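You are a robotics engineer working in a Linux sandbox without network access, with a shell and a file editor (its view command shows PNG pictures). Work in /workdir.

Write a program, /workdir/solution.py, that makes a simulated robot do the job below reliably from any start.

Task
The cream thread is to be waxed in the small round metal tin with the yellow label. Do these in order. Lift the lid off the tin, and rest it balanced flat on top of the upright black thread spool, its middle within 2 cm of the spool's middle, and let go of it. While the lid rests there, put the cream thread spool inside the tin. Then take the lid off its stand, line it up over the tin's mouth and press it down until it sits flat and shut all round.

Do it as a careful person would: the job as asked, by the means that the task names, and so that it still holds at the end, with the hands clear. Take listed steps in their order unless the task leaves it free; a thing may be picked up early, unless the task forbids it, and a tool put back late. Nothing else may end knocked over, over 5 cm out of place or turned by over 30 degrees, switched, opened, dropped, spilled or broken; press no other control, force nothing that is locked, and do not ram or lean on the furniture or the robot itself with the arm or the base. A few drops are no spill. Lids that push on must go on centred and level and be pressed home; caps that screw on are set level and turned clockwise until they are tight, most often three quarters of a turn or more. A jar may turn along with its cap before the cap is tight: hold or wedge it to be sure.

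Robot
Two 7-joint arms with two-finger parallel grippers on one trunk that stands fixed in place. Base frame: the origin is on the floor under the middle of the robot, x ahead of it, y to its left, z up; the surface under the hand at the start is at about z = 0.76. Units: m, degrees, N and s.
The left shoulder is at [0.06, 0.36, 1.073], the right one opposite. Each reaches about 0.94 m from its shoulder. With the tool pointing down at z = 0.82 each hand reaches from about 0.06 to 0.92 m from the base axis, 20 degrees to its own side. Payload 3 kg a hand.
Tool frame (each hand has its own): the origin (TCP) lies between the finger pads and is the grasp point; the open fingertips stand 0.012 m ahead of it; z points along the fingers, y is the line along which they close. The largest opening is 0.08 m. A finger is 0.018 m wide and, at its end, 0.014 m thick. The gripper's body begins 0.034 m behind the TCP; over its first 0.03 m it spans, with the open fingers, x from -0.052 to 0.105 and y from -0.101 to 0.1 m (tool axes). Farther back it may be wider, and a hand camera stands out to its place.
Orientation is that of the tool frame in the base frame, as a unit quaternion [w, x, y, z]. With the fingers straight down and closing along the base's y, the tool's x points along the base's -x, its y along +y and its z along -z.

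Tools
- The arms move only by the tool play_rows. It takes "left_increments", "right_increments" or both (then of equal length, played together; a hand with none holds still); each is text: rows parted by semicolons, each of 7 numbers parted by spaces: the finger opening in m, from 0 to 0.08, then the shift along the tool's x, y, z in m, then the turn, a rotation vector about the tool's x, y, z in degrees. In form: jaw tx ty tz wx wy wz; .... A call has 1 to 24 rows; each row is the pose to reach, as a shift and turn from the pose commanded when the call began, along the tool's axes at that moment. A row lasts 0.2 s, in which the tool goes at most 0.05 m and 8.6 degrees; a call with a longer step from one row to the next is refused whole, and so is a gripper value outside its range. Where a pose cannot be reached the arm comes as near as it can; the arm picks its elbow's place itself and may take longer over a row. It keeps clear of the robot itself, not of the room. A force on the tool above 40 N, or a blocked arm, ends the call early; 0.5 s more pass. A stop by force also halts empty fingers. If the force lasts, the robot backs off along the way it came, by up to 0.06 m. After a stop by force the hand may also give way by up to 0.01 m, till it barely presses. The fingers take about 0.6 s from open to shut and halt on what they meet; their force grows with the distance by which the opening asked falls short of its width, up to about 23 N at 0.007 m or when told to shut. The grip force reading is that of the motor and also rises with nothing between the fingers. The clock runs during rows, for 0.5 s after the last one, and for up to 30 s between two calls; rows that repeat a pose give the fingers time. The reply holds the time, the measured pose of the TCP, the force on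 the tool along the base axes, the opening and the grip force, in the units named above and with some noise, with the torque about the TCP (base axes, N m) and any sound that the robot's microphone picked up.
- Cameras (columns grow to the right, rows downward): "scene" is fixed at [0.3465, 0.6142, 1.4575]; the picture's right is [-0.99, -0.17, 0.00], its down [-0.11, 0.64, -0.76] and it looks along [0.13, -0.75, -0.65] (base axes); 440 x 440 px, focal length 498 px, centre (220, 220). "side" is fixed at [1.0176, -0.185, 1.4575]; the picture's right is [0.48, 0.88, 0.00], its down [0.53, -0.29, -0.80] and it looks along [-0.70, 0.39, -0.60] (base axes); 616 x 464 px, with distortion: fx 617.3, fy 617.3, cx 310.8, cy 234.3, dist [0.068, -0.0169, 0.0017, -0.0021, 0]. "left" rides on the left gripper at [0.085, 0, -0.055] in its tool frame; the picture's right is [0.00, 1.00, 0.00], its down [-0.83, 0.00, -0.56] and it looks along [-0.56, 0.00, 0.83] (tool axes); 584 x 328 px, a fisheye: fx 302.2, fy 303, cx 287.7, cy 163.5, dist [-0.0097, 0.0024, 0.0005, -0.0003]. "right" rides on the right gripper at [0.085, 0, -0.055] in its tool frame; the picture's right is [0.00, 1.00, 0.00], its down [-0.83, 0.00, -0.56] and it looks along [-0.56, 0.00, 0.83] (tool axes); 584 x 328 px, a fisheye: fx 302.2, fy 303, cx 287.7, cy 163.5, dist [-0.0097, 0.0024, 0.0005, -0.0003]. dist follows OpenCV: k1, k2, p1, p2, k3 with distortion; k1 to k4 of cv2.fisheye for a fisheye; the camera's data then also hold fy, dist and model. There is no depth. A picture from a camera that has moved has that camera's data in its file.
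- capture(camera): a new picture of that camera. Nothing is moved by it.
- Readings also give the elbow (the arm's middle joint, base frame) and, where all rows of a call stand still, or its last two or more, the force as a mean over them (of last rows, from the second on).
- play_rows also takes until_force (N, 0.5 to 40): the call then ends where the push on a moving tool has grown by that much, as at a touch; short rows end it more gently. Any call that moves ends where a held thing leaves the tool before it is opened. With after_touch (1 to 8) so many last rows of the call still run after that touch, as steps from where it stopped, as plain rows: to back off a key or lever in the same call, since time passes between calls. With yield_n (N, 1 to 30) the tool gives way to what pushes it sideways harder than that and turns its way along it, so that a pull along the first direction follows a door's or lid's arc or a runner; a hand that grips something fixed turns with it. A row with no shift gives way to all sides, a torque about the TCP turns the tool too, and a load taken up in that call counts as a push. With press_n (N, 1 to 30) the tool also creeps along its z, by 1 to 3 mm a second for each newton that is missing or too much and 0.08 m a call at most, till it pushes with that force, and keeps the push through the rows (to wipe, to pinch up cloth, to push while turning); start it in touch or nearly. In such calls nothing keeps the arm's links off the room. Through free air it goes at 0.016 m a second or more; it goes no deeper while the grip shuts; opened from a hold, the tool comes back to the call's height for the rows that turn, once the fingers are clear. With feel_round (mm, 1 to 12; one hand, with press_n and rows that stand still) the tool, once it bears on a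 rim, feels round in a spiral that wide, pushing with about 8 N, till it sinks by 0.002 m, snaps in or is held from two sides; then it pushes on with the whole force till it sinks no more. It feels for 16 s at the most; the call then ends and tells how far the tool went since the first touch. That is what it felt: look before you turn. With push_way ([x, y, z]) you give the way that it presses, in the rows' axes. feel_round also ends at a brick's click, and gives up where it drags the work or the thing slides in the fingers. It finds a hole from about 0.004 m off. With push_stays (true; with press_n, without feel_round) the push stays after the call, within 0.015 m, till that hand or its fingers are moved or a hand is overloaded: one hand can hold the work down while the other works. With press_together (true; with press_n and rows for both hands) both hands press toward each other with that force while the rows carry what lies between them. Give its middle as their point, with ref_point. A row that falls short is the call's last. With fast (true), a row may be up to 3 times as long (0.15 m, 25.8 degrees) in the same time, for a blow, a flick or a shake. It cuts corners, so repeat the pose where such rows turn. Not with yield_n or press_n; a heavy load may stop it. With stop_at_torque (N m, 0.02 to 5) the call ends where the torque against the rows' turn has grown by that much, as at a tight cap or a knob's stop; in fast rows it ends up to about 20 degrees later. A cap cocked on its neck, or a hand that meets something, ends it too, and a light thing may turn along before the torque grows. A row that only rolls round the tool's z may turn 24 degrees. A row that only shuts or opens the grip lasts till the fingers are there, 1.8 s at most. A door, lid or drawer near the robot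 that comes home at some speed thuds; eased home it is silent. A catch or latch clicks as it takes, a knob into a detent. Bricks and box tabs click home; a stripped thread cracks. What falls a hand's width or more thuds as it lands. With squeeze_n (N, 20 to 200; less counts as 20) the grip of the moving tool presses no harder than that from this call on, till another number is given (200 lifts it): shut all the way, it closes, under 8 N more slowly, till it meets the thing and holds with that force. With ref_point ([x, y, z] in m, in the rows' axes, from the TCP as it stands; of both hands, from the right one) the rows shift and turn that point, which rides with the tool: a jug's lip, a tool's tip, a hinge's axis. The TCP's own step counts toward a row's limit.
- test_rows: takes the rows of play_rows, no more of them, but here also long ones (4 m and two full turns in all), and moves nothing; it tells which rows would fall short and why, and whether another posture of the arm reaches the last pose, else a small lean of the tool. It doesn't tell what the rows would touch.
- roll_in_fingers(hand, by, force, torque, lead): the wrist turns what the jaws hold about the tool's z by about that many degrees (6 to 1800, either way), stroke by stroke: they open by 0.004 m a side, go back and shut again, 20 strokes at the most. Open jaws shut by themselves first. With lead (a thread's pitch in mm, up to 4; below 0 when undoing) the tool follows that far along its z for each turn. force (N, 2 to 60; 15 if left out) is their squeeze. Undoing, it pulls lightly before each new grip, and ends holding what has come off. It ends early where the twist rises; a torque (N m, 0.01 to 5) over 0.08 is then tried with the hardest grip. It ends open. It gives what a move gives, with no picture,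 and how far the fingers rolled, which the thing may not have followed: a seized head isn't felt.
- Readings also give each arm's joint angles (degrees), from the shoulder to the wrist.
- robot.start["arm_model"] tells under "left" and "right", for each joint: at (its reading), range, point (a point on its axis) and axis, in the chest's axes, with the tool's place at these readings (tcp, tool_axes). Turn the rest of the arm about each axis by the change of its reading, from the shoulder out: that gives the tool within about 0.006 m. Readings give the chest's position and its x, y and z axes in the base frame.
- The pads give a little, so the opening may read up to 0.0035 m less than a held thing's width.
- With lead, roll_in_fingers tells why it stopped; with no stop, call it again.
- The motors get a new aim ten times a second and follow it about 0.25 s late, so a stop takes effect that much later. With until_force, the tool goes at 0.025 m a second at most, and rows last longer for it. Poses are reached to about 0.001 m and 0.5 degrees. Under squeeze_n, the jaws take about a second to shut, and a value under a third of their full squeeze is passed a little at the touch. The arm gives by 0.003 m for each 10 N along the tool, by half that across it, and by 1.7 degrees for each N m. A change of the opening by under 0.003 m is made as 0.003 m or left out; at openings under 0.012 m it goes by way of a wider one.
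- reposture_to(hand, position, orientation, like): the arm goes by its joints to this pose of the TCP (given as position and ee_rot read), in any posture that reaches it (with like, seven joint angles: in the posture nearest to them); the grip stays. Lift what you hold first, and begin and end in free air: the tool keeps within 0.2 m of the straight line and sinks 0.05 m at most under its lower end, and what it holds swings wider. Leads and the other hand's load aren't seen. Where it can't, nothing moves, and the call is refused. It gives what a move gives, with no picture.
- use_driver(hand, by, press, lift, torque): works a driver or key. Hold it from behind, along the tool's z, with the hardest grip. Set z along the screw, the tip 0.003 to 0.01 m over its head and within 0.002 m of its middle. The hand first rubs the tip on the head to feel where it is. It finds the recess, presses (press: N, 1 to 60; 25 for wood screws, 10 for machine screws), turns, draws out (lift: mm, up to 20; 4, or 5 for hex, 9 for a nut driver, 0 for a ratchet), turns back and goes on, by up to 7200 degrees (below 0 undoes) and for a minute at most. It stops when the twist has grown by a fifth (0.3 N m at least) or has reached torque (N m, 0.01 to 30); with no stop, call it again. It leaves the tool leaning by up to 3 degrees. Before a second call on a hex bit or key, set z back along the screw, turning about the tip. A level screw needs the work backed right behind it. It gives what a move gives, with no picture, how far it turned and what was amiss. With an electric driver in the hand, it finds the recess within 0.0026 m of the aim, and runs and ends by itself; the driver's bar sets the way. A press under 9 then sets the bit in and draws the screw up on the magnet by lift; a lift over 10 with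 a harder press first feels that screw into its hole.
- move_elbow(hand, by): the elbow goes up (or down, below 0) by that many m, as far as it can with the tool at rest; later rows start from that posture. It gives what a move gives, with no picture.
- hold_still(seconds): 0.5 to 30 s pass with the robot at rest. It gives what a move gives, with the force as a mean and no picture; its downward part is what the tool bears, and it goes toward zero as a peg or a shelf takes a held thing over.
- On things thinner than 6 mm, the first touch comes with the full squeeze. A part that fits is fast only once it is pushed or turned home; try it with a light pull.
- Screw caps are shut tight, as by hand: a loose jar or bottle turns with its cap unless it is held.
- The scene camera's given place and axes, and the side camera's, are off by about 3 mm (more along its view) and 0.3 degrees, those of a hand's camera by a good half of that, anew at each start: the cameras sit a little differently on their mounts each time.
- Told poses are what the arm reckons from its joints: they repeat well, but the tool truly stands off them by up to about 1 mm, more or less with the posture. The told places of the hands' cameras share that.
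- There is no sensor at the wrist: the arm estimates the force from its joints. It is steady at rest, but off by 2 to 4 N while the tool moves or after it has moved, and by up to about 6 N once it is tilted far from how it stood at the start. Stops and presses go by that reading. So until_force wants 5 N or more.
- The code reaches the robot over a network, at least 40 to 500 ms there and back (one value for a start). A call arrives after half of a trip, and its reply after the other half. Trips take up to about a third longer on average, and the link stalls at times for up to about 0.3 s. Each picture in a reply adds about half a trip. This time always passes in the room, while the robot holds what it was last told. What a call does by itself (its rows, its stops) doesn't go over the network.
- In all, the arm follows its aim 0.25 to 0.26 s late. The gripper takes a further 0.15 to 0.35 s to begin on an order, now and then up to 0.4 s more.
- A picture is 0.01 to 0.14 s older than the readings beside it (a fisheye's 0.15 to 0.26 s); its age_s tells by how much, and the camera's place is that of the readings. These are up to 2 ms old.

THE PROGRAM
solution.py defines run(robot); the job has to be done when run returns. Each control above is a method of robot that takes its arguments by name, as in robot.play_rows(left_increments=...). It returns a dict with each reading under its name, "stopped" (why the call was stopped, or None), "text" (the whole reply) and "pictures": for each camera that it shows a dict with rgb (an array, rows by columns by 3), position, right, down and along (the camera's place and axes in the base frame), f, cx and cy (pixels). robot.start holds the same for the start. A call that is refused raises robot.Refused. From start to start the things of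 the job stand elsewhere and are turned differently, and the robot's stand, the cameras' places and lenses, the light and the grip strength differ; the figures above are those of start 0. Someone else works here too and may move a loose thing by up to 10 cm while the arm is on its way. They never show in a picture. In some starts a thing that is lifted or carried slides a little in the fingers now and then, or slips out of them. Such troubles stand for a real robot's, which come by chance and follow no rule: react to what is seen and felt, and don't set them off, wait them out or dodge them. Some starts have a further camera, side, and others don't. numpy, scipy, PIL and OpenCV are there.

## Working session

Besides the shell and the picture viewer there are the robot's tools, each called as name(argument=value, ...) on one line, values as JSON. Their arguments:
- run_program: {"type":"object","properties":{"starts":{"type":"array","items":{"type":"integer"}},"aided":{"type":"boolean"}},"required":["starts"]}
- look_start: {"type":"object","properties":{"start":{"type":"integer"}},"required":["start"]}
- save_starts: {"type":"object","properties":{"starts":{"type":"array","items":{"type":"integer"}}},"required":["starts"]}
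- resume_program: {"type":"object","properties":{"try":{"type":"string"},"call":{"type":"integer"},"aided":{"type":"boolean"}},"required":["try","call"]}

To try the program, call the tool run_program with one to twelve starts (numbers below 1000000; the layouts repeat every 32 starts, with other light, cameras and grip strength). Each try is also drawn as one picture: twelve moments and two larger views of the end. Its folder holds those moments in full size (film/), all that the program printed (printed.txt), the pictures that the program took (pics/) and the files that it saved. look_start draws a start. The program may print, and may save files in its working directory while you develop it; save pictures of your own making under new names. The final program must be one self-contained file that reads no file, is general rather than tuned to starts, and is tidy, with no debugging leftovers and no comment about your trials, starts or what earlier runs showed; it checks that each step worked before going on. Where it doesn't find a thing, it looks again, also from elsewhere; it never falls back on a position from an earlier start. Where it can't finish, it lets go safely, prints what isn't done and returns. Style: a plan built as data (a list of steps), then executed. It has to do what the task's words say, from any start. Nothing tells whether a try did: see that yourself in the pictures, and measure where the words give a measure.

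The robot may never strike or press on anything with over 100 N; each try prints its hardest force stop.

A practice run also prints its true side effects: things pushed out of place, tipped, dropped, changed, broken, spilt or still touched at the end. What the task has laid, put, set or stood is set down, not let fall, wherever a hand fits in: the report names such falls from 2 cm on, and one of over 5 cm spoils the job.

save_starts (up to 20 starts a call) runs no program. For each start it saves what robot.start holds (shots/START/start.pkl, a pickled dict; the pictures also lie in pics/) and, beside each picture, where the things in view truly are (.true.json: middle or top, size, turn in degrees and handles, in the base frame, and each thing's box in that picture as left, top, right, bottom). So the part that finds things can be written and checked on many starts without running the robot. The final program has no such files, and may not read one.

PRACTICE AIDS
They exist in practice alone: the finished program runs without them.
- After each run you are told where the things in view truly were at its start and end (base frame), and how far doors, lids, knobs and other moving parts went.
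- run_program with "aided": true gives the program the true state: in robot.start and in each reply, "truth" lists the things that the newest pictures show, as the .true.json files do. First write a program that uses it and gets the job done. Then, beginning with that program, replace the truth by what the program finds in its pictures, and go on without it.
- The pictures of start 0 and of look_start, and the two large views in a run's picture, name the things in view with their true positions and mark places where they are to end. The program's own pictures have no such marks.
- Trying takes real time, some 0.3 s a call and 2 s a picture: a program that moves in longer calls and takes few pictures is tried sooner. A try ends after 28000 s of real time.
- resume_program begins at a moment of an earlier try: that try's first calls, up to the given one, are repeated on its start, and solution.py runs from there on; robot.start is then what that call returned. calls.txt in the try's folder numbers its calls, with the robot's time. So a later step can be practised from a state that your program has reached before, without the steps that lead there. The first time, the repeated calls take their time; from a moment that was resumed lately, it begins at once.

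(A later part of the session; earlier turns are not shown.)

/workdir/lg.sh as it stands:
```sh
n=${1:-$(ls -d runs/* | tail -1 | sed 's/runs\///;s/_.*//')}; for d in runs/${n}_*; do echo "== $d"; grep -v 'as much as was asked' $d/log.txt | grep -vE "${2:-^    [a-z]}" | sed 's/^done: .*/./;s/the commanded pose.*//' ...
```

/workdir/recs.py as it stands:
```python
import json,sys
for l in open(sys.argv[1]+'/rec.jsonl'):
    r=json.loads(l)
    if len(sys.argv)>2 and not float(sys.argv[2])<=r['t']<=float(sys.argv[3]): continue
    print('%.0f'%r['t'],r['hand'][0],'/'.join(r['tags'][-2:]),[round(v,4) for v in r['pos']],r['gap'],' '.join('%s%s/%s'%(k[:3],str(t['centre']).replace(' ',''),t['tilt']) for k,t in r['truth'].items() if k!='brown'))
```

run_program(starts=[34,46,39,41,43,50,36], aided=true)

```text
start 34: the program ran to its end; ended at 320 s after 244 calls; force stops 0; side effects: none; picture: runs/033_start34/film.png
truly, at the start (base frame, m): small wax polish tin middle [0.277, -0.112, 0.795], turned -89.0 degrees; lid middle [0.277, -0.112, 0.833], turned -89.0 degrees; thread spool middle [0.451, 0.163, 0.781], turned 136.0 degrees; thread spool middle [0.382, -0.312, 0.781], turned 102.0 degrees; vice jaw middle [0.57, -0.418, 0.815], slid to 0.0 (shut 0.0, open 0.012); vice screw middle [0.57, -0.497, 0.812], turned to 0.0 degrees (shut 0.0, open 1440.0); tin scrap dish middle [0.53, -0.27, 0.772], turned -90.0 degrees; waste quill stub middle [0.512, -0.278, 0.766], turned -105.0 degrees; waste quill stub middle [0.536, -0.278, 0.766], turned -81.0 degrees; thread spool middle [0.34, 0.25, 0.781], turned -90.0 degrees; waste quill stub middle [0.524, -0.262, 0.766], turned -93.0 degrees; waste quill stub middle [0.548, -0.262,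 0.766], turned -69.0 degrees; white soaking dish middle [0.545, -0.13, 0.78], turned -90.0 degrees; long feather tray middle [0.63, 0.015, 0.77], turned -90.0 degrees; wooden stirring stick middle [0.645, -0.315, 0.761], turned -98.0 degrees; barred tail feather middle [0.634, 0.013, 0.77], turned 0.0 degrees
truly, at the end (base frame, m): small wax polish tin middle [0.277, -0.113, 0.795], turned -88.0 degrees; lid middle [0.277, -0.113, 0.833], turned -134.0 degrees; thread spool middle [0.452, 0.164, 0.781], turned 137.0 degrees; thread spool middle [0.277, -0.115, 0.785], turned 56.0 degrees; vice screw middle [0.57, -0.497, 0.812], turned to 0.0 degrees (shut 0.0, open 1440.0); vice jaw middle [0.57, -0.418, 0.815], slid to 0.0 (shut 0.0, open 0.012); dark grey feather middle [0.532, 0.34, 0.763], turned 65.0 degrees; thread spool middle [0.34, 0.25, 0.781], turned -90.0 degrees; waste quill stub middle [0.512, -0.278, 0.766], turned -105.0 degrees; small spotted feather middle [0.61, 0.375, 0.763], turned 6.0 degrees; waste quill stub middle [0.536, -0.278, 0.766], turned -81.0 degrees; tin scrap dish middle [0.53, -0.27, 0.772], turned -90.0 degrees; curved long quill middle [0.65, 0.391, 0.762], turned -4.0 degrees; straight long quill middle [0.63, 0.352, 0.763], turned 2.0 degrees; waste quill stub middle [0.524, -0.262, 0.766], turned -93.0 degrees
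truly, parts that move: vice jaw slides from 0 (shut) to 12 (open) mm: 0 at the start, 0 to 0 on the way, 0 at the end; vice screw turns from 0 (shut) to 1440 (open) degrees: 0 at the start, 0 to 0 on the way, 0 at the end; sanding disc turns from 0 (shut) to 360 (open) degrees: 0 at the start, 0 to 0 on the way, 0 at the end

start 46: the program ran to its end; ended at 309 s after 246 calls; force stops 0; side effects: none; picture: runs/033_start46/film.png
truly, at the start (base frame, m): small wax polish tin middle [0.438, -0.073, 0.795], turned -48.0 degrees; lid middle [0.438, -0.073, 0.833], turned -48.0 degrees; thread spool middle [0.453, 0.267, 0.781], turned 114.0 degrees; thread spool middle [0.453, -0.219, 0.781], turned -94.0 degrees; vice jaw middle [0.62, -0.368, 0.815], slid to 0.0 (shut 0.0, open 0.012); vice screw middle [0.62, -0.447, 0.812], turned to 0.0 degrees (shut 0.0, open 1440.0); waste quill stub middle [0.562, -0.228, 0.766], turned -105.0 degrees; tin scrap dish middle [0.58, -0.22, 0.772], turned -90.0 degrees; waste quill stub middle [0.586, -0.228, 0.766], turned -81.0 degrees; waste quill stub middle [0.574, -0.212, 0.766], turned -93.0 degrees; waste quill stub middle [0.598, -0.212, 0.766], turned -69.0 degrees; wooden stirring stick middle [0.695, -0.265, 0.761], turned -98.0 degrees; sanding block middle [0.705, -0.16, 0.776], turned -80.0 degrees; sanding disc middle [0.832, -0.3, 0.835], turned to 0.0 degrees (shut 0.0, open 360.0); thread spool middle [0.39, 0.3, 0.781], turned -90.0 degrees; white soaking dish middle [0.595, -0.08, 0.78], turned -90.0 degrees
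truly, at the end (base frame, m): small wax polish tin middle [0.436, -0.078, 0.795], turned -52.0 degrees; lid middle [0.436, -0.078, 0.833], turned -122.0 degrees; thread spool middle [0.453, 0.267, 0.781], turned 114.0 degrees; thread spool middle [0.436, -0.08, 0.785], turned -79.0 degrees; vice screw middle [0.62, -0.447, 0.812], turned to 0.0 degrees (shut 0.0, open 1440.0); thread spool middle [0.39, 0.3, 0.781], turned -90.0 degrees; vice jaw middle [0.62, -0.368, 0.815], slid to 0.0 (shut 0.0, open 0.012); dark grey feather middle [0.582, 0.39, 0.763], turned 65.0 degrees; thick quill rail middle [0.631, 0.435, 0.762], turned -112.0 degrees; pencil middle [0.625, 0.675, 0.764], turned 3.0 degrees; small spotted feather middle [0.66, 0.425, 0.763], turned 6.0 degrees; pointed clear quill tube middle [0.69, 0.468, 0.762], turned -92.0 degrees
truly, parts that move: vice jaw slides from 0 (shut) to 12 (open) mm: 0 at the start, 0 to 0 on the way, 0 at the end; vice screw turns from 0 (shut) to 1440 (open) degrees: 0 at the start, 0 to 0 on the way, 0 at the end; sanding disc turns from 0 (shut) to 360 (open) degrees: 0 at the start, 0 to 0 on the way, 0 at the end

start 39: the program ran to its end; ended at 307 s after 232 calls; force stops 0; side effects: none; picture: runs/033_start39/film.png
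truly, at the start (base frame, m): small wax polish tin middle [0.437, -0.074, 0.795], turned -6.0 degrees; lid middle [0.437, -0.074, 0.833], turned -6.0 degrees; thread spool middle [0.413, 0.157, 0.781], turned -46.0 degrees; thread spool middle [0.388, -0.264, 0.781], turned 2.0 degrees; vice jaw middle [0.57, -0.368, 0.815], slid to 0.0 (shut 0.0, open 0.012); white goose feather middle [0.63, 0.104, 0.77], turned -1.0 degrees; barred tail feather middle [0.634, 0.063, 0.77], turned 0.0 degrees; long feather tray middle [0.63, 0.065, 0.77], turned -90.0 degrees; vice screw middle [0.57, -0.447, 0.812], turned to 0.0 degrees (shut 0.0, open 1440.0); waste quill stub middle [0.512, -0.228, 0.766], turned -105.0 degrees; black-tipped feather middle [0.638, 0.024, 0.769], turned 1.0 degrees; tin scrap dish middle [0.53, -0.22, 0.772], turned -90.0 degrees; waste quill stub middle [0.536, -0.228, 0.766], turned -81.0 degrees; waste quill stub middle [0.524, -0.212, 0.766], turned -93.0 degrees; waste quill stub middle [0.548, -0.212, 0.766], turned -69.0 degrees; white soaking dish middle [0.545, -0.08, 0.78], turned -90.0 degrees
truly, at the end (base frame, m): small wax polish tin middle [0.438, -0.073, 0.795], turned -6.0 degrees; lid middle [0.438, -0.073, 0.833], turned -3.0 degrees; thread spool middle [0.413, 0.157, 0.781], turned -46.0 degrees; thread spool middle [0.436, -0.067, 0.785], turned -43.0 degrees; vice screw middle [0.57, -0.447, 0.812], turned to 0.0 degrees (shut 0.0, open 1440.0); vice jaw middle [0.57, -0.368, 0.815], slid to 0.0 (shut 0.0, open 0.012); dark grey feather middle [0.533, 0.39, 0.763], turned 65.0 degrees; thread spool middle [0.34, 0.3, 0.781], turned -90.0 degrees; thick quill rail middle [0.581, 0.435, 0.762], turned -112.0 degrees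; pencil middle [0.575, 0.675, 0.764], turned 3.0 degrees; small spotted feather middle [0.61, 0.425, 0.763], turned 6.0 degrees; pointed clear quill tube middle [0.64, 0.468, 0.762], turned -92.0 degrees; straight long quill middle [0.63, 0.402, 0.763], turned 2.0 degrees; curved long quill middle [0.65, 0.441, 0.762], turned -4.0 degrees; plywood gluing jig middle [0.545, 0.785, 0.765], turned -90.0 degrees; thin clear quill tube middle [0.642, 0.399, 0.761], turned -54.0 degrees
truly, parts that move: vice jaw slides from 0 (shut) to 12 (open) mm: 0 at the start, 0 to 0 on the way, 0 at the end; vice screw turns from 0 (shut) to 1440 (open) degrees: 0 at the start, 0 to 0 on the way, 0 at the end; sanding disc turns from 0 (shut) to 360 (open) degrees: 0 at the start, 0 to 0 on the way, 0 at the end

start 41: the program ran to its end; ended at 677 s after 531 calls; force stops 0; side effects: none; picture: runs/033_start41/film.png
truly, at the start (base frame, m): small wax polish tin middle [0.428, 0.003, 0.795], turned -12.0 degrees; lid middle [0.428, 0.003, 0.833], turned -12.0 degrees; thread spool middle [0.371, 0.184, 0.781], turned -42.0 degrees; thread spool middle [0.43, -0.163, 0.781], turned -16.0 degrees; barred wing feather middle [0.619, 0.286, 0.764], turned -21.0 degrees; tan downy feather middle [0.646, 0.312, 0.764], turned -12.0 degrees; speckled pheasant feather middle [0.641, 0.297, 0.763], turned -11.0 degrees; feather wisp middle [0.638, 0.326, 0.761], turned 65.0 degrees; white quill offcut middle [0.633, 0.345, 0.762], turned -34.0 degrees; grey goose feather middle [0.677, 0.311, 0.762], turned 39.0 degrees; white soaking dish middle [0.545, -0.08, 0.78], turned -90.0 degrees; grey down feather middle [0.697, 0.323, 0.764], turned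 -51.0 degrees; tin scrap dish middle [0.53, -0.22, 0.772], turned -90.0 degrees; small mottled feather middle [0.69, 0.302, 0.76], turned 26.0 degrees; waste quill stub middle [0.524, -0.212, 0.766], turned -93.0 degrees; waste quill stub middle [0.548, -0.212, 0.766], turned -69.0 degrees
truly, at the end (base frame, m): small wax polish tin middle [0.427, 0.001, 0.795], turned -13.0 degrees; lid middle [0.427, 0.001, 0.833], turned -57.0 degrees; thread spool middle [0.371, 0.184, 0.781], turned -42.0 degrees; thread spool middle [0.425, 0.001, 0.849], turned -143.0 degrees; vice screw middle [0.57, -0.447, 0.812], turned to 0.0 degrees (shut 0.0, open 1440.0); vice jaw middle [0.57, -0.368, 0.815], slid to 0.0 (shut 0.0, open 0.012); dark grey feather middle [0.533, 0.39, 0.763], turned 65.0 degrees; quill shaving middle [0.5, 0.715, 0.76], turned -97.0 degrees; thread spool middle [0.34, 0.3, 0.781], turned -90.0 degrees; thick quill rail middle [0.581, 0.435, 0.762], turned -112.0 degrees; pencil middle [0.575, 0.675, 0.764], turned 3.0 degrees; small spotted feather middle [0.61, 0.425, 0.763], turned 6.0 degrees; pointed clear quill tube middle [0.64, 0.468, 0.762], turned -92.0 degrees; straight long quill middle [0.63, 0.402, 0.763], turned 2.0 degrees; curved long quill middle [0.65, 0.441, 0.762], turned -4.0 degrees; plywood gluing jig middle [0.545, 0.785, 0.765], turned -90.0 degrees
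truly, parts that move: vice screw turns from 0 (shut) to 1440 (open) degrees: 0 at the start, 0 to 0 on the way, 0 at the end; vice jaw slides from 0 (shut) to 12 (open) mm: 0 at the start, 0 to 0 on the way, 0 at the end; sanding disc turns from 0 (shut) to 360 (open) degrees: 0 at the start, 0 to 0 on the way, 0 at the end

start 43: the program ran to its end; ended at 402 s after 291 calls; force stops 0; side effects: thread was pushed out of place; wax tin was pushed out of place; picture: runs/033_start43/film.png
truly, at the start (base frame, m): small wax polish tin middle [0.367, -0.051, 0.795], turned 25.0 degrees; lid middle [0.367, -0.051, 0.833], turned 25.0 degrees; thread spool middle [0.436, 0.161, 0.781], turned -132.0 degrees; thread spool middle [0.373, -0.181, 0.781], turned -119.0 degrees; tin scrap dish middle [0.53, -0.27, 0.772], turned -90.0 degrees; waste quill stub middle [0.524, -0.262, 0.766], turned -93.0 degrees; waste quill stub middle [0.512, -0.278, 0.766], turned -105.0 degrees; waste quill stub middle [0.548, -0.262, 0.766], turned -69.0 degrees; waste quill stub middle [0.536, -0.278, 0.766], turned -81.0 degrees; white soaking dish middle [0.545, -0.13, 0.78], turned -90.0 degrees; vice jaw middle [0.57, -0.418, 0.815], slid to 0.0 (shut 0.0, open 0.012); sanding block middle [0.655, -0.21, 0.776], turned -80.0 degrees; thread spool middle [0.34, 0.25, 0.781], turned -90.0 degrees; barred wing feather middle [0.619, 0.236, 0.764], turned -21.0 degrees; wooden stirring stick middle [0.645, -0.315, 0.761], turned -98.0 degrees; tan downy feather middle [0.645, 0.262, 0.764], turned -12.0 degrees
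truly, at the end (base frame, m): small wax polish tin middle [0.47, 0.171, 0.795], turned 26.0 degrees; lid middle [0.47, 0.171, 0.833], turned 18.0 degrees; thread spool middle [0.423, 0.221, 0.781], turned -4.0 degrees; thread spool middle [0.47, 0.165, 0.778], turned 68.0 degrees; vice screw middle [0.57, -0.497, 0.812], turned to 0.0 degrees (shut 0.0, open 1440.0); vice jaw middle [0.57, -0.418, 0.815], slid to 0.0 (shut 0.0, open 0.012); pencil middle [0.575, 0.625, 0.764], turned 3.0 degrees; dark grey feather middle [0.532, 0.34, 0.763], turned 65.0 degrees; thick quill rail middle [0.581, 0.385, 0.762], turned -112.0 degrees; plywood gluing jig middle [0.545, 0.735, 0.765], turned -90.0 degrees; thread spool middle [0.34, 0.25, 0.781], turned -90.0 degrees; pointed clear quill tube middle [0.64, 0.418, 0.762], turned -92.0 degrees; small spotted feather middle [0.61, 0.375, 0.763], turned 6.0 degrees; waste quill stub middle [0.536, -0.278, 0.766], turned -81.0 degrees; tin scrap dish middle [0.53, -0.27, 0.772], turned -90.0 degrees; curved long quill middle [0.65, 0.391, 0.762], turned -4.0 degrees
truly, parts that move: vice jaw slides from 0 (shut) to 12 (open) mm: 0 at the start, 0 to 0 on the way, 0 at the end; vice screw turns from 0 (shut) to 1440 (open) degrees: 0 at the start, 0 to 0 on the way, 0 at the end

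start 50: the program ran to its end; ended at 299 s after 232 calls; force stops 0; side effects: none; picture: runs/033_start50/film.png
truly, at the start (base frame, m): small wax polish tin middle [0.421, -0.071, 0.795], turned 79.0 degrees; lid middle [0.421, -0.071, 0.833], turned 79.0 degrees; thread spool middle [0.389, 0.093, 0.781], turned -12.0 degrees; thread spool middle [0.394, 0.002, 0.781], turned 12.0 degrees; lamp shade middle [0.862, 0.113, 1.183], turned to -0.0 degrees (shut 0.0, open 50.0); vice jaw middle [0.57, -0.418, 0.815], slid to 0.0 (shut 0.0, open 0.012); tin scrap dish middle [0.53, -0.27, 0.772], turned -90.0 degrees; waste quill stub middle [0.536, -0.278, 0.766], turned -81.0 degrees; waste quill stub middle [0.548, -0.262, 0.766], turned -69.0 degrees; waste quill stub middle [0.524, -0.262, 0.766], turned -93.0 degrees; waste quill stub middle [0.512, -0.278, 0.766], turned -105.0 degrees; sanding block middle [0.655, -0.21, 0.776], turned -80.0 degrees; wooden stirring stick middle [0.645, -0.315, 0.761], turned -98.0 degrees; white soaking dish middle [0.545, -0.13, 0.78], turned -90.0 degrees; vice screw middle [0.57, -0.497, 0.812], turned to 0.0 degrees (shut 0.0, open 1440.0); sanding disc middle [0.782, -0.35, 0.835], turned to 0.0 degrees (shut 0.0, open 360.0)
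truly, at the end (base frame, m): small wax polish tin middle [0.421, -0.07, 0.795], turned 80.0 degrees; lid middle [0.421, -0.07, 0.833], turned 32.0 degrees; thread spool middle [0.386, 0.095, 0.781], turned -3.0 degrees; thread spool middle [0.421, -0.07, 0.785], turned 43.0 degrees; vice screw middle [0.57, -0.497, 0.812], turned to 0.0 degrees (shut 0.0, open 1440.0); vice jaw middle [0.57, -0.418, 0.815], slid to 0.0 (shut 0.0, open 0.012); pencil middle [0.575, 0.625, 0.764], turned 3.0 degrees; dark grey feather middle [0.532, 0.34, 0.763], turned 65.0 degrees; plywood gluing jig middle [0.545, 0.735, 0.765], turned -90.0 degrees; thread spool middle [0.34, 0.25, 0.781], turned -90.0 degrees; waste quill stub middle [0.512, -0.278, 0.766], turned -105.0 degrees; small spotted feather middle [0.61, 0.375, 0.763], turned 6.0 degrees; waste quill stub middle [0.536, -0.278, 0.766], turned -81.0 degrees; tin scrap dish middle [0.53, -0.27, 0.772], turned -90.0 degrees; curved long quill middle [0.65, 0.391, 0.762], turned -4.0 degrees; straight long quill middle [0.63, 0.352, 0.763], turned 2.0 degrees
truly, parts that move: lamp shade turns from 0 (shut) to 50 (open) degrees: -0 at the start, -0 to -0 on the way, -0 at the end; vice jaw slides from 0 (shut) to 12 (open) mm: 0 at the start, 0 to 0 on the way, 0 at the end; vice screw turns from 0 (shut) to 1440 (open) degrees: 0 at the start, 0 to 0 on the way, 0 at the end; sanding disc turns from 0 (shut) to 360 (open) degrees: 0 at the start, 0 to 0 on the way, 0 at the end

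start 36: the program ran to its end; ended at 631 s after 416 calls; force stops 0; side effects: wax tin/cap was dropped, not set down; picture: runs/033_start36/film.png
truly, at the start (base frame, m): small wax polish tin middle [0.44, 0.01, 0.795], turned -179.0 degrees; lid middle [0.44, 0.01, 0.833], turned -179.0 degrees; thread spool middle [0.654, 0.167, 0.781], turned -104.0 degrees; thread spool middle [0.562, -0.132, 0.781], turned -9.0 degrees; thread spool middle [0.54, 0.3, 0.781], turned -90.0 degrees; vice jaw middle [0.77, -0.368, 0.815], slid to 0.0 (shut 0.0, open 0.012); barred wing feather middle [0.819, 0.286, 0.764], turned -21.0 degrees; waste quill stub middle [0.712, -0.228, 0.766], turned -105.0 degrees; tin scrap dish middle [0.73, -0.22, 0.772], turned -90.0 degrees; dark grey feather middle [0.732, 0.39, 0.763], turned 65.0 degrees; waste quill stub middle [0.736, -0.228, 0.766], turned -81.0 degrees; tan downy feather middle [0.845, 0.312, 0.764], turned -12.0 degrees; waste quill stub middle [0.748, -0.212, 0.766], turned -69.0 degrees; white goose feather middle [0.83, 0.104, 0.77], turned -1.0 degrees; vice screw middle [0.77, -0.447, 0.812], turned to 0.0 degrees (shut 0.0, open 1440.0); speckled pheasant feather middle [0.841, 0.297, 0.763], turned -11.0 degrees
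truly, at the end (base frame, m): small wax polish tin middle [0.44, 0.008, 0.795], turned -179.0 degrees; lid middle [0.613, 0.133, 0.762], turned 76.0 degrees; thread spool middle [0.657, 0.17, 0.781], turned -104.0 degrees; thread spool middle [0.439, 0.006, 0.785], turned -9.0 degrees; thread spool middle [0.54, 0.3, 0.781], turned -90.0 degrees
truly, parts that move: vice jaw slides from 0 (shut) to 12 (open) mm: 0 at the start, 0 to 0 on the way, 0 at the end; vice screw turns from 0 (shut) to 1440 (open) degrees: 0 at the start, 0 to 0 on the way, 0 at the end; sanding disc turns from 0 (shut) to 360 (open) degrees: 0 at the start, 0 to 0 on the way, 0 at the end
```

```bash
cd /workdir && sh lg.sh 033
```

```text
== runs/033_start34
FAULT 2 ('drop', 'lid', 'rest_lid', 0.55, 0) . . DROPPED rest the lid on the black spool: the lid has slipped out of the fingers . . . . . 

== runs/033_start36
FAULT 4 ('drop', 'lid', 'lay_lid', 0.1, 0) . . . . DROPPED lay the lid on the tin: the lid has slipped out of the fingers lay the lid on the tin: not found: lid lay the lid on the tin: not found: lid lay the lid on the tin: not found: lid lay the lid on the tin: not found: lid lay the lid on the tin: not found: lid not done: lay the lid on the tin; press the lid shut; take the hands away 

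== runs/033_start39
FAULT 7 ('drop', 'cream', 'lower_spool', 0.3, 0) . . . THUD move DROPPED put the cream spool in the tin: the cream has slipped out of the fingers . . . . 

== runs/033_start41
FAULT 9 ('drop', 'cream', 'lower_spool', 0.3, 50) . . . THUD move DROPPED put the cream spool in the tin: the cream has slipped out of the fingers put the cream spool in the tin: the cream spool is not in the tin put the cream spool in the tin: the cream spool is not in the tin put the cream spool in the tin: the cream spool is not in the tin . . press the lid shut: the lid is no longer where it was press the lid shut: not found: lid not done: press the lid shut; take the hands away 

== runs/033_start43
FAULT 11 ('drop', 'cream', 'lower_spool', 0.1, -50) . . rest the lid on the black spool: the black has moved STOP stopped in row 6 (left hand): the held thing left the tool; . STOP stopped in row 3 (left hand): the held thing left the tool; put the cream spool in the tin: the cream has slipped out of the fingers DROPPED put the cream spool in the tin: the cream has slipped out of the fingers . . . . 

== runs/033_start46
FAULT 14 ('drop', 'lid', 'lay_lid', 0.4, 0) . . . put the cream spool in the tin: the cream has moved . STOP stopped in row 4 (right hand): the held thing left the tool; THUD move DROPPED lay the lid on the tin: the lid has slipped out of the fingers . . . 

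== runs/033_start50
FAULT 18 ('drop', 'lid', 'rest_lid', 0.25, 0) . . DROPPED rest the lid on the black spool: the lid has slipped out of the fingers . . . . . 
```

```bash
cd /workdir && sed -n '/^done: pull/,/^done: rest/p' runs/033_start43/log.txt | grep -v look_for | cut -c1-150; python recs.py runs/033_start43 120 215 | cut -c1-200; awk '$1>125 && $1<200' runs/033_start43/trace.txt | sed 's/ q \[[^]]*\]//' | cut -c1-150
```

```text
done: pull the lid loose
    reach ('left', [((0, 0), 5), ((0, 0), 19)], 't=114')
    sight l lid [ 0.3678 -0.0516  0.8365] err [1.8 0.4]
    sight l lid [ 0.3681 -0.0514  0.8365] err [2.1 0.6]
    set_jaw ((0.0,), 0.0689, ['pop'])
    held: grip [ 0.7913 -0.      6.518 ] seen [0.7158 0.1523 6.2115] true (array([ 2.4, -0.2,  5.9]), 1)
rest the lid on the black spool: the black has moved
    STOP stopped in row 6 (left hand): the held thing left the tool; the commanded pose is now the 
    touch None
    reach ('right', [((0, 0), 14), ((-30, 0), 16)], 't=154')
    sight r lid [ 0.3687 -0.0463  0.7634] err [-3.3 -1.3]
    calibrate [ 0.001   0.0014  0.0015 -0.001   0.0001 -0.0021]
    sight r lid [ 0.3706 -0.0455  0.7634] err [-1.4 -0.5]
    touch 0.7601
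    set_jaw ((0.0,), 0.0686, ['pop'])
    held: grip [ 0.2455 -0.      8.5187] seen [-0.9607 -0.1028  9.3626] true (array([-1.2,  0.2,  7.7]), 0)
    sight r black [0.4226 0.2212 0.8029] err [-1.4  0.2]
    touch 0.8057
    set_jaw ((0.08,), 0.0798, ['pop'])
    sight r lid [0.4195 0.2231 0.8064] err [-1.5  0.1]
done: rest the lid on the black spool
122 l take_lid/rest_lid [0.3636, -0.0516, 0.8969] 0.0801 tin[0.367,-0.052,0.795]/0 lid[0.366,-0.052,0.835]/0 bla[0.436,0.161,0.781]/0 cre[0.373,-0.181,0.781]/0
135 l g/rest_lid [0.4724, 0.1632, 0.8619] 0.0689 tin[0.469,0.172,0.795]/0 lid[0.47,0.163,0.854]/1 cre[0.373,-0.181,0.781]/0 bla[0.424,0.221,0.781]/0
149 l take_lid/rest_lid [0.3676, -0.0518, 0.9994] 0.0 tin[0.469,0.172,0.795]/0 lid[0.372,-0.045,0.762]/0 bla[0.424,0.221,0.781]/0 cre[0.373,-0.181,0.781]/0
154 l take_lid/rest_lid [0.2481, -0.0517, 1.0001] 0.0 tin[0.469,0.172,0.795]/0 lid[0.372,-0.045,0.762]/0 bla[0.424,0.221,0.781]/0 cre[0.373,-0.181,0.781]/0
162 r take_lid/rest_lid [0.361, -0.046, 0.95] 0.0798 tin[0.469,0.172,0.795]/0 lid[0.372,-0.045,0.762]/0 bla[0.424,0.221,0.781]/0 cre[0.373,-0.181,0.781]/0
165 r take_lid/rest_lid [0.2849, -0.0458, 0.872] 0.0798 tin[0.469,0.172,0.795]/0 lid[0.372,-0.045,0.762]/0 bla[0.424,0.221,0.781]/0 cre[0.373,-0.181,0.781]/0
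168 r take_lid/rest_lid [0.3585, -0.0553, 0.9517] 0.0798 tin[0.469,0.172,0.795]/0 lid[0.372,-0.045,0.762]/0 bla[0.424,0.221,0.781]/0 cre[0.373,-0.181,0.781]/0
173 r take_lid/rest_lid [0.3591, -0.0381, 0.9518] 0.0798 tin[0.469,0.172,0.795]/0 lid[0.372,-0.045,0.762]/0 bla[0.424,0.221,0.781]/0 cre[0.373,-0.181,0.781]/0
176 r take_lid/rest_lid [0.3061, 0.0072, 0.8815] 0.0798 tin[0.469,0.172,0.795]/0 lid[0.372,-0.045,0.762]/0 bla[0.424,0.221,0.781]/0 cre[0.373,-0.181,0.781]/0
180 r take_lid/rest_lid [0.3339, -0.0461, 0.8617] 0.0798 tin[0.469,0.172,0.795]/0 lid[0.372,-0.045,0.762]/0 bla[0.424,0.221,0.781]/0 cre[0.373,-0.181,0.781]/0
197 r g/rest_lid [0.4499, 0.2014, 0.8617] 0.0686 tin[0.469,0.172,0.795]/0 lid[0.451,0.201,0.852]/0 bla[0.424,0.221,0.781]/0 cre[0.373,-0.181,0.781]/0
212 r g/rest_lid [0.4076, 0.228, 0.8812] 0.0798 tin[0.47,0.171,0.795]/0 lid[0.421,0.223,0.805]/0 bla[0.423,0.221,0.781]/0 cre[0.373,-0.181,0.781]/0
125.5 l bad/descend [ 0.3681 -0.0514  0.8555] miss [0.1 0.3 0.3] 0.1 F [-1.  1. -0.] gap 0.0801 
126.3 l bad/land [ 0.3681 -0.0514  0.8475] miss [ 0.1  0.1 -0.3] 0.2 F [0. 0. 0.] gap 0.0801 
127.2 l bad/land [ 0.3681 -0.0514  0.8435] miss [-0.1  0.   0.5] 0.2 F [-1.  0. -0.] gap 0.0801 
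128.1 l bad/land [ 0.3682 -0.0514  0.8472] miss [ 0.   0.1 -0.4] 0.2 F [-1. -0. -1.] gap 0.0801 
128.9 l bad/land [ 0.3682 -0.0514  0.8432] miss [-0.3  0.1  0.2] 0.2 F [-1.  0. -2.] gap 0.0801 
131.0 l set_jaw/take_lid [ 0.3682 -0.0514  0.8432] miss [ 0.7  0.3 -0.2] 0.4 F [-1.  1. -1.] gap 0.0689 
131.9 l bad/pick_up [ 0.3682 -0.0514  0.8613] miss [0.1 0.4 0.6] 0.4 F [-2. -0. -5.] gap 0.0689 
133.8 l bad/rest_lid [0.4723 0.1629 0.8613] miss [0.6 0.5 0.9] 0.3 F [-0. -1.  0.] gap 0.0689 
139.1 l let_go/let_go [0.4723 0.1629 0.9332] miss [ 0.9  0.  -0.9] 0.3 F [-0.  1. -1.] gap 0.0689 
141.1 l let_go/let_go [ 0.3682 -0.0514  0.9332] miss [-0.4 -0.3 -0.3] 0.0 F [-0. -1.  0.] gap 0.0611 STOP
142.6 l let_go/let_go [ 0.3678 -0.0517  0.8552] miss [ 0.5  0.  -0.4] 0.3 F [0. 0. 1.] gap 0.0060 
144.4 l touch/let_go [ 0.3678 -0.0517  0.8442] miss [ 0.7  0.2 -0.3] 0.3 F [ 0. -0.  2.] gap 0.0000 
145.7 l bad/rise [ 0.3678 -0.0517  0.95  ] miss [0.  0.3 0.5] 0.2 F [-1.  1. -1.] gap 0.0000 
147.7 l bad/travel [ 0.3678 -0.0517  1.    ] miss [-0.2  0.  -0.8] 0.4 F [ 1. -0. -0.] gap 0.0000 
152.8 l bad/travel [ 0.2478 -0.0522  1.    ] miss [0.2 0.5 0.1] 0.3 F [-0.  0.  1.] gap 0.0000 
161.3 r bad/travel [ 0.3611 -0.0462  0.95  ] miss [-0.2  0.3 -0.1] 0.7 F [-0. -1.  0.] gap 0.0798 
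164.2 r bad/calibrate [ 0.285  -0.0463  0.8713] miss [-0.1  0.4  0.7] 0.5 F [-1.  1. -0.] gap 0.0798 
167.3 r bad/calibrate [ 0.3586 -0.0547  0.9513] miss [-0.2 -0.3  0.8] 0.4 F [-0.  1.  1.] gap 0.0798 
171.7 r bad/calibrate [ 0.3586 -0.0378  0.9513] miss [ 0.6 -0.2  0.5] 0.6 F [-2. -0.  1.] gap 0.0798 
174.7 r bad/calibrate [0.3059 0.0064 0.8813] miss [ 0.2  0.6 -0.1] 0.4 F [-0. -0. -1.] gap 0.0798 
177.9 r bad/calibrate [ 0.3687 -0.0463  0.8813] miss [-0.2  0.3  0.5] 0.5 F [-1. -0.  0.] gap 0.0798 
178.8 r bad/approach [ 0.3342 -0.0463  0.8613] miss [-0.6 -0.1  0. ] 0.5 F [-2.  0.  0.] gap 0.0798 
181.3 r bad/descend [ 0.3706 -0.0455  0.8613] miss [-0.4 -0.   0.1] 0.6 F [-2.  0. -0.] gap 0.0798 
185.2 r bad/descend [ 0.3706 -0.0455  0.7839] miss [-0.2  0.6  0.2] 0.6 F [-2. -1. -0.] gap 0.0798 
187.5 r touch/take_lid [ 0.3706 -0.0455  0.7659] miss [-0.5  1.2  6.3] 0.0 F [-1. -1.  0.] gap 0.0798 STOP
188.6 r touch/take_lid [ 0.3706 -0.0455  0.7659] miss [-0.6  1.   6.3] 0.0 F [-1. -1.  0.] gap 0.0798 STOP
189.5 r bad/land [ 0.3705 -0.0455  0.7765] miss [ 0.7 -0.2  0. ] 0.2 F [-1.  0. -1.] gap 0.0798 
190.3 r bad/land [ 0.3705 -0.0455  0.7725] miss [0.4 0.5 0.3] 0.1 F [-0. -0. -1.] gap 0.0798 
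192.4 r set_jaw/take_lid [ 0.3705 -0.0455  0.7725] miss [ 0.4  0.2 -0.6] 0.0 F [-0.  0. -0.] gap 0.0686 
193.7 r bad/pick_up [ 0.3705 -0.0455  0.8616] miss [-0.3  0.  -0.4] 0.0 F [-2.  0. -0.] gap 0.0686 
195.7 r bad/rest_lid [0.4504 0.2016 0.8613] miss [-0.1 -0.2  0.2] 0.5 F [-1. -2. -0.] gap 0.0686 
198.4 r bad/rest_lid [0.4218 0.2218 0.8613] miss [-1.   0.   0.6] 0.5 F [-1. -0.  2.] gap 0.0686 
```

```bash
cd /workdir && grep -hE 'pick_up' runs/03[123]_*/trace.txt | awk '/gap 0.06/' | sed -E 's/.*F \[ *([-0-9.]+) +([-0-9.]+) +([-0-9.]+)\].*/\3/' | sort -n | uniq -c | tr '\n' ';'; echo; sed -n '/^done: rest/,$p' runs/033_start41/log.txt | sed "s/, \['pop'\])/)/"| cut -c1-130 | head -60;  python recs.py runs/033_start41 195 420 | awk '{print $1,$2,$3,$NF,$(NF-1)}' | cut -c1-150 | awk 'NR%3==0'
```

```text
      1 -5.;      1 -4.;      3 -3.;      5 -2.;     16 -1.;     12 -0.;     10 0.;      7 1.;      3 2.;
done: rest the lid on the black spool
    look_for (('tin', 'black', 'lid'), [])
    look_for (('cream',), [])
    reach ('left', [((0, 0), 6), ((0, 0), 5)], 't=157')
    sight l cream [ 0.43   -0.1634  0.803 ] err [-0.  -0.4]
    sight l cream [ 0.4303 -0.1635  0.803 ] err [ 0.3 -0.5]
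    set_jaw ((0.0,), 0.0269)
    THUD move
DROPPED
put the cream spool in the tin: the cream has slipped out of the fingers
    look_for (('tin', 'black', 'lid'), [])
    look_for (('cream',), [])
    reach ('right', [((75, 0), 14), ((0, 0), 8)], 't=201')
    sight r cream [ 0.4818 -0.142   0.788 ] err [-1.2  3. ]
    sight r cream [ 0.4824 -0.1417  0.788 ] err [-0.6  3.3]
    set_jaw ((0.0,), 0.0157)
    sight r tin [0.4268 0.003  0.831 ] err [-0.2  2. ]
    set_jaw ((0.031,), 0.0308)
    set_jaw ((0.0,), 0.0)
    touch None
put the cream spool in the tin: the cream spool is not in the tin
    look_for (('tin', 'black', 'lid'), [])
    look_for (('cream',), ['cream'])
    reach ('left', [((0, 0), 5)], 't=305')
    sight l tin [0.4271 0.0006 0.831 ] err [ 0.1 -0.4]
    sight l tin [0.4269 0.0005 0.831 ] err [-0.1 -0.5]
    touch None
put the cream spool in the tin: the cream spool is not in the tin
    look_for (('tin', 'black', 'lid'), [])
    look_for (('cream',), ['cream'])
    reach ('right', [((0, 0), 5)], 't=387')
    sight r tin [0.4265 0.0028 0.831 ] err [-0.5  1.8]
    sight r tin [0.4262 0.003  0.831 ] err [-0.8  2. ]
    touch None
put the cream spool in the tin: the cream spool is not in the tin
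    look_for (('tin', 'black', 'lid'), [])
    look_for (('cream',), ['cream'])
    reach ('left', [((-45, 0), 7)], 't=468')
    sight l tin [0.4271 0.0008 0.831 ] err [ 0.1 -0.2]
    sight l tin [0.427  0.0008 0.831 ] err [-0.  -0.2]
    touch 0.7876
done: put the cream spool in the tin
    look_for (('lid', 'tin', 'black'), [])
    reach ('right', [((0, 0), 6), ((-45, 0), 12)], 't=492')
    sight r lid [0.3708 0.186  0.8065] err [-1.2  2. ]
    sight r lid [0.3711 0.1861 0.8065] err [-0.9  2.1]
    set_jaw ((0.0,), 0.0689)
    held: grip [-0.1225  0.      7.2179] seen [-0.0989  0.6477  8.1184] true (array([-0.8, -0.6,  6.8]), 0)
    sight r tin [0.4271 0.0031 0.831 ] err [0.1 2.1]
    set_jaw ((0.08,), 0.0798)
    sight r lid [0.4273 0.0023 0.8366] err [0.3 1.3]
done: lay the lid on the tin
    look_for (('lid', 'tin'), [])
    reach ('left', [((-45, 0), 7)], 't=530')
    sight l lid [ 0.4274 -0.0002  0.8366] err [ 0.4 -1.2]
    sight l lid [0.4275 0.     0.8366] err [ 0.5 -1. ]
    STOP stopped in row 8 (left hand): the force on the tool changed by as much as was asked; the c
press the lid shut: the left hand was stopped: stopped in row 8 (left hand): the force on the tool changed by as much as was asked
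    look_for (('lid', 'tin'), [])
    reach ('left', [((45, 0), 10)], 't=550')
209 r lower_spool/load_tin cre[0.483,-0.145,0.774]/90 bla[0.371,0.184,0.781]/0
244 r g/load_tin cre[0.43,0.001,0.778]/90 bla[0.371,0.184,0.781]/0
262 l g/load_tin cre[0.43,0.001,0.778]/90 bla[0.371,0.184,0.781]/0
279 r g/load_tin cre[0.43,0.001,0.778]/90 bla[0.371,0.184,0.781]/0
294 l g/load_tin cre[0.43,0.001,0.778]/90 bla[0.371,0.184,0.781]/0
312 l approach/load_tin cre[0.43,0.001,0.778]/90 bla[0.371,0.184,0.781]/0
335 l g/load_tin cre[0.429,0.001,0.778]/90 bla[0.371,0.184,0.781]/0
348 l g/load_tin cre[0.429,0.001,0.778]/90 bla[0.371,0.184,0.781]/0
365 r g/load_tin cre[0.429,0.001,0.778]/90 bla[0.371,0.184,0.781]/0
383 r g/load_tin cre[0.429,0.001,0.778]/90 bla[0.371,0.184,0.781]/0
394 r approach/load_tin cre[0.429,0.001,0.778]/90 bla[0.371,0.184,0.781]/0
```

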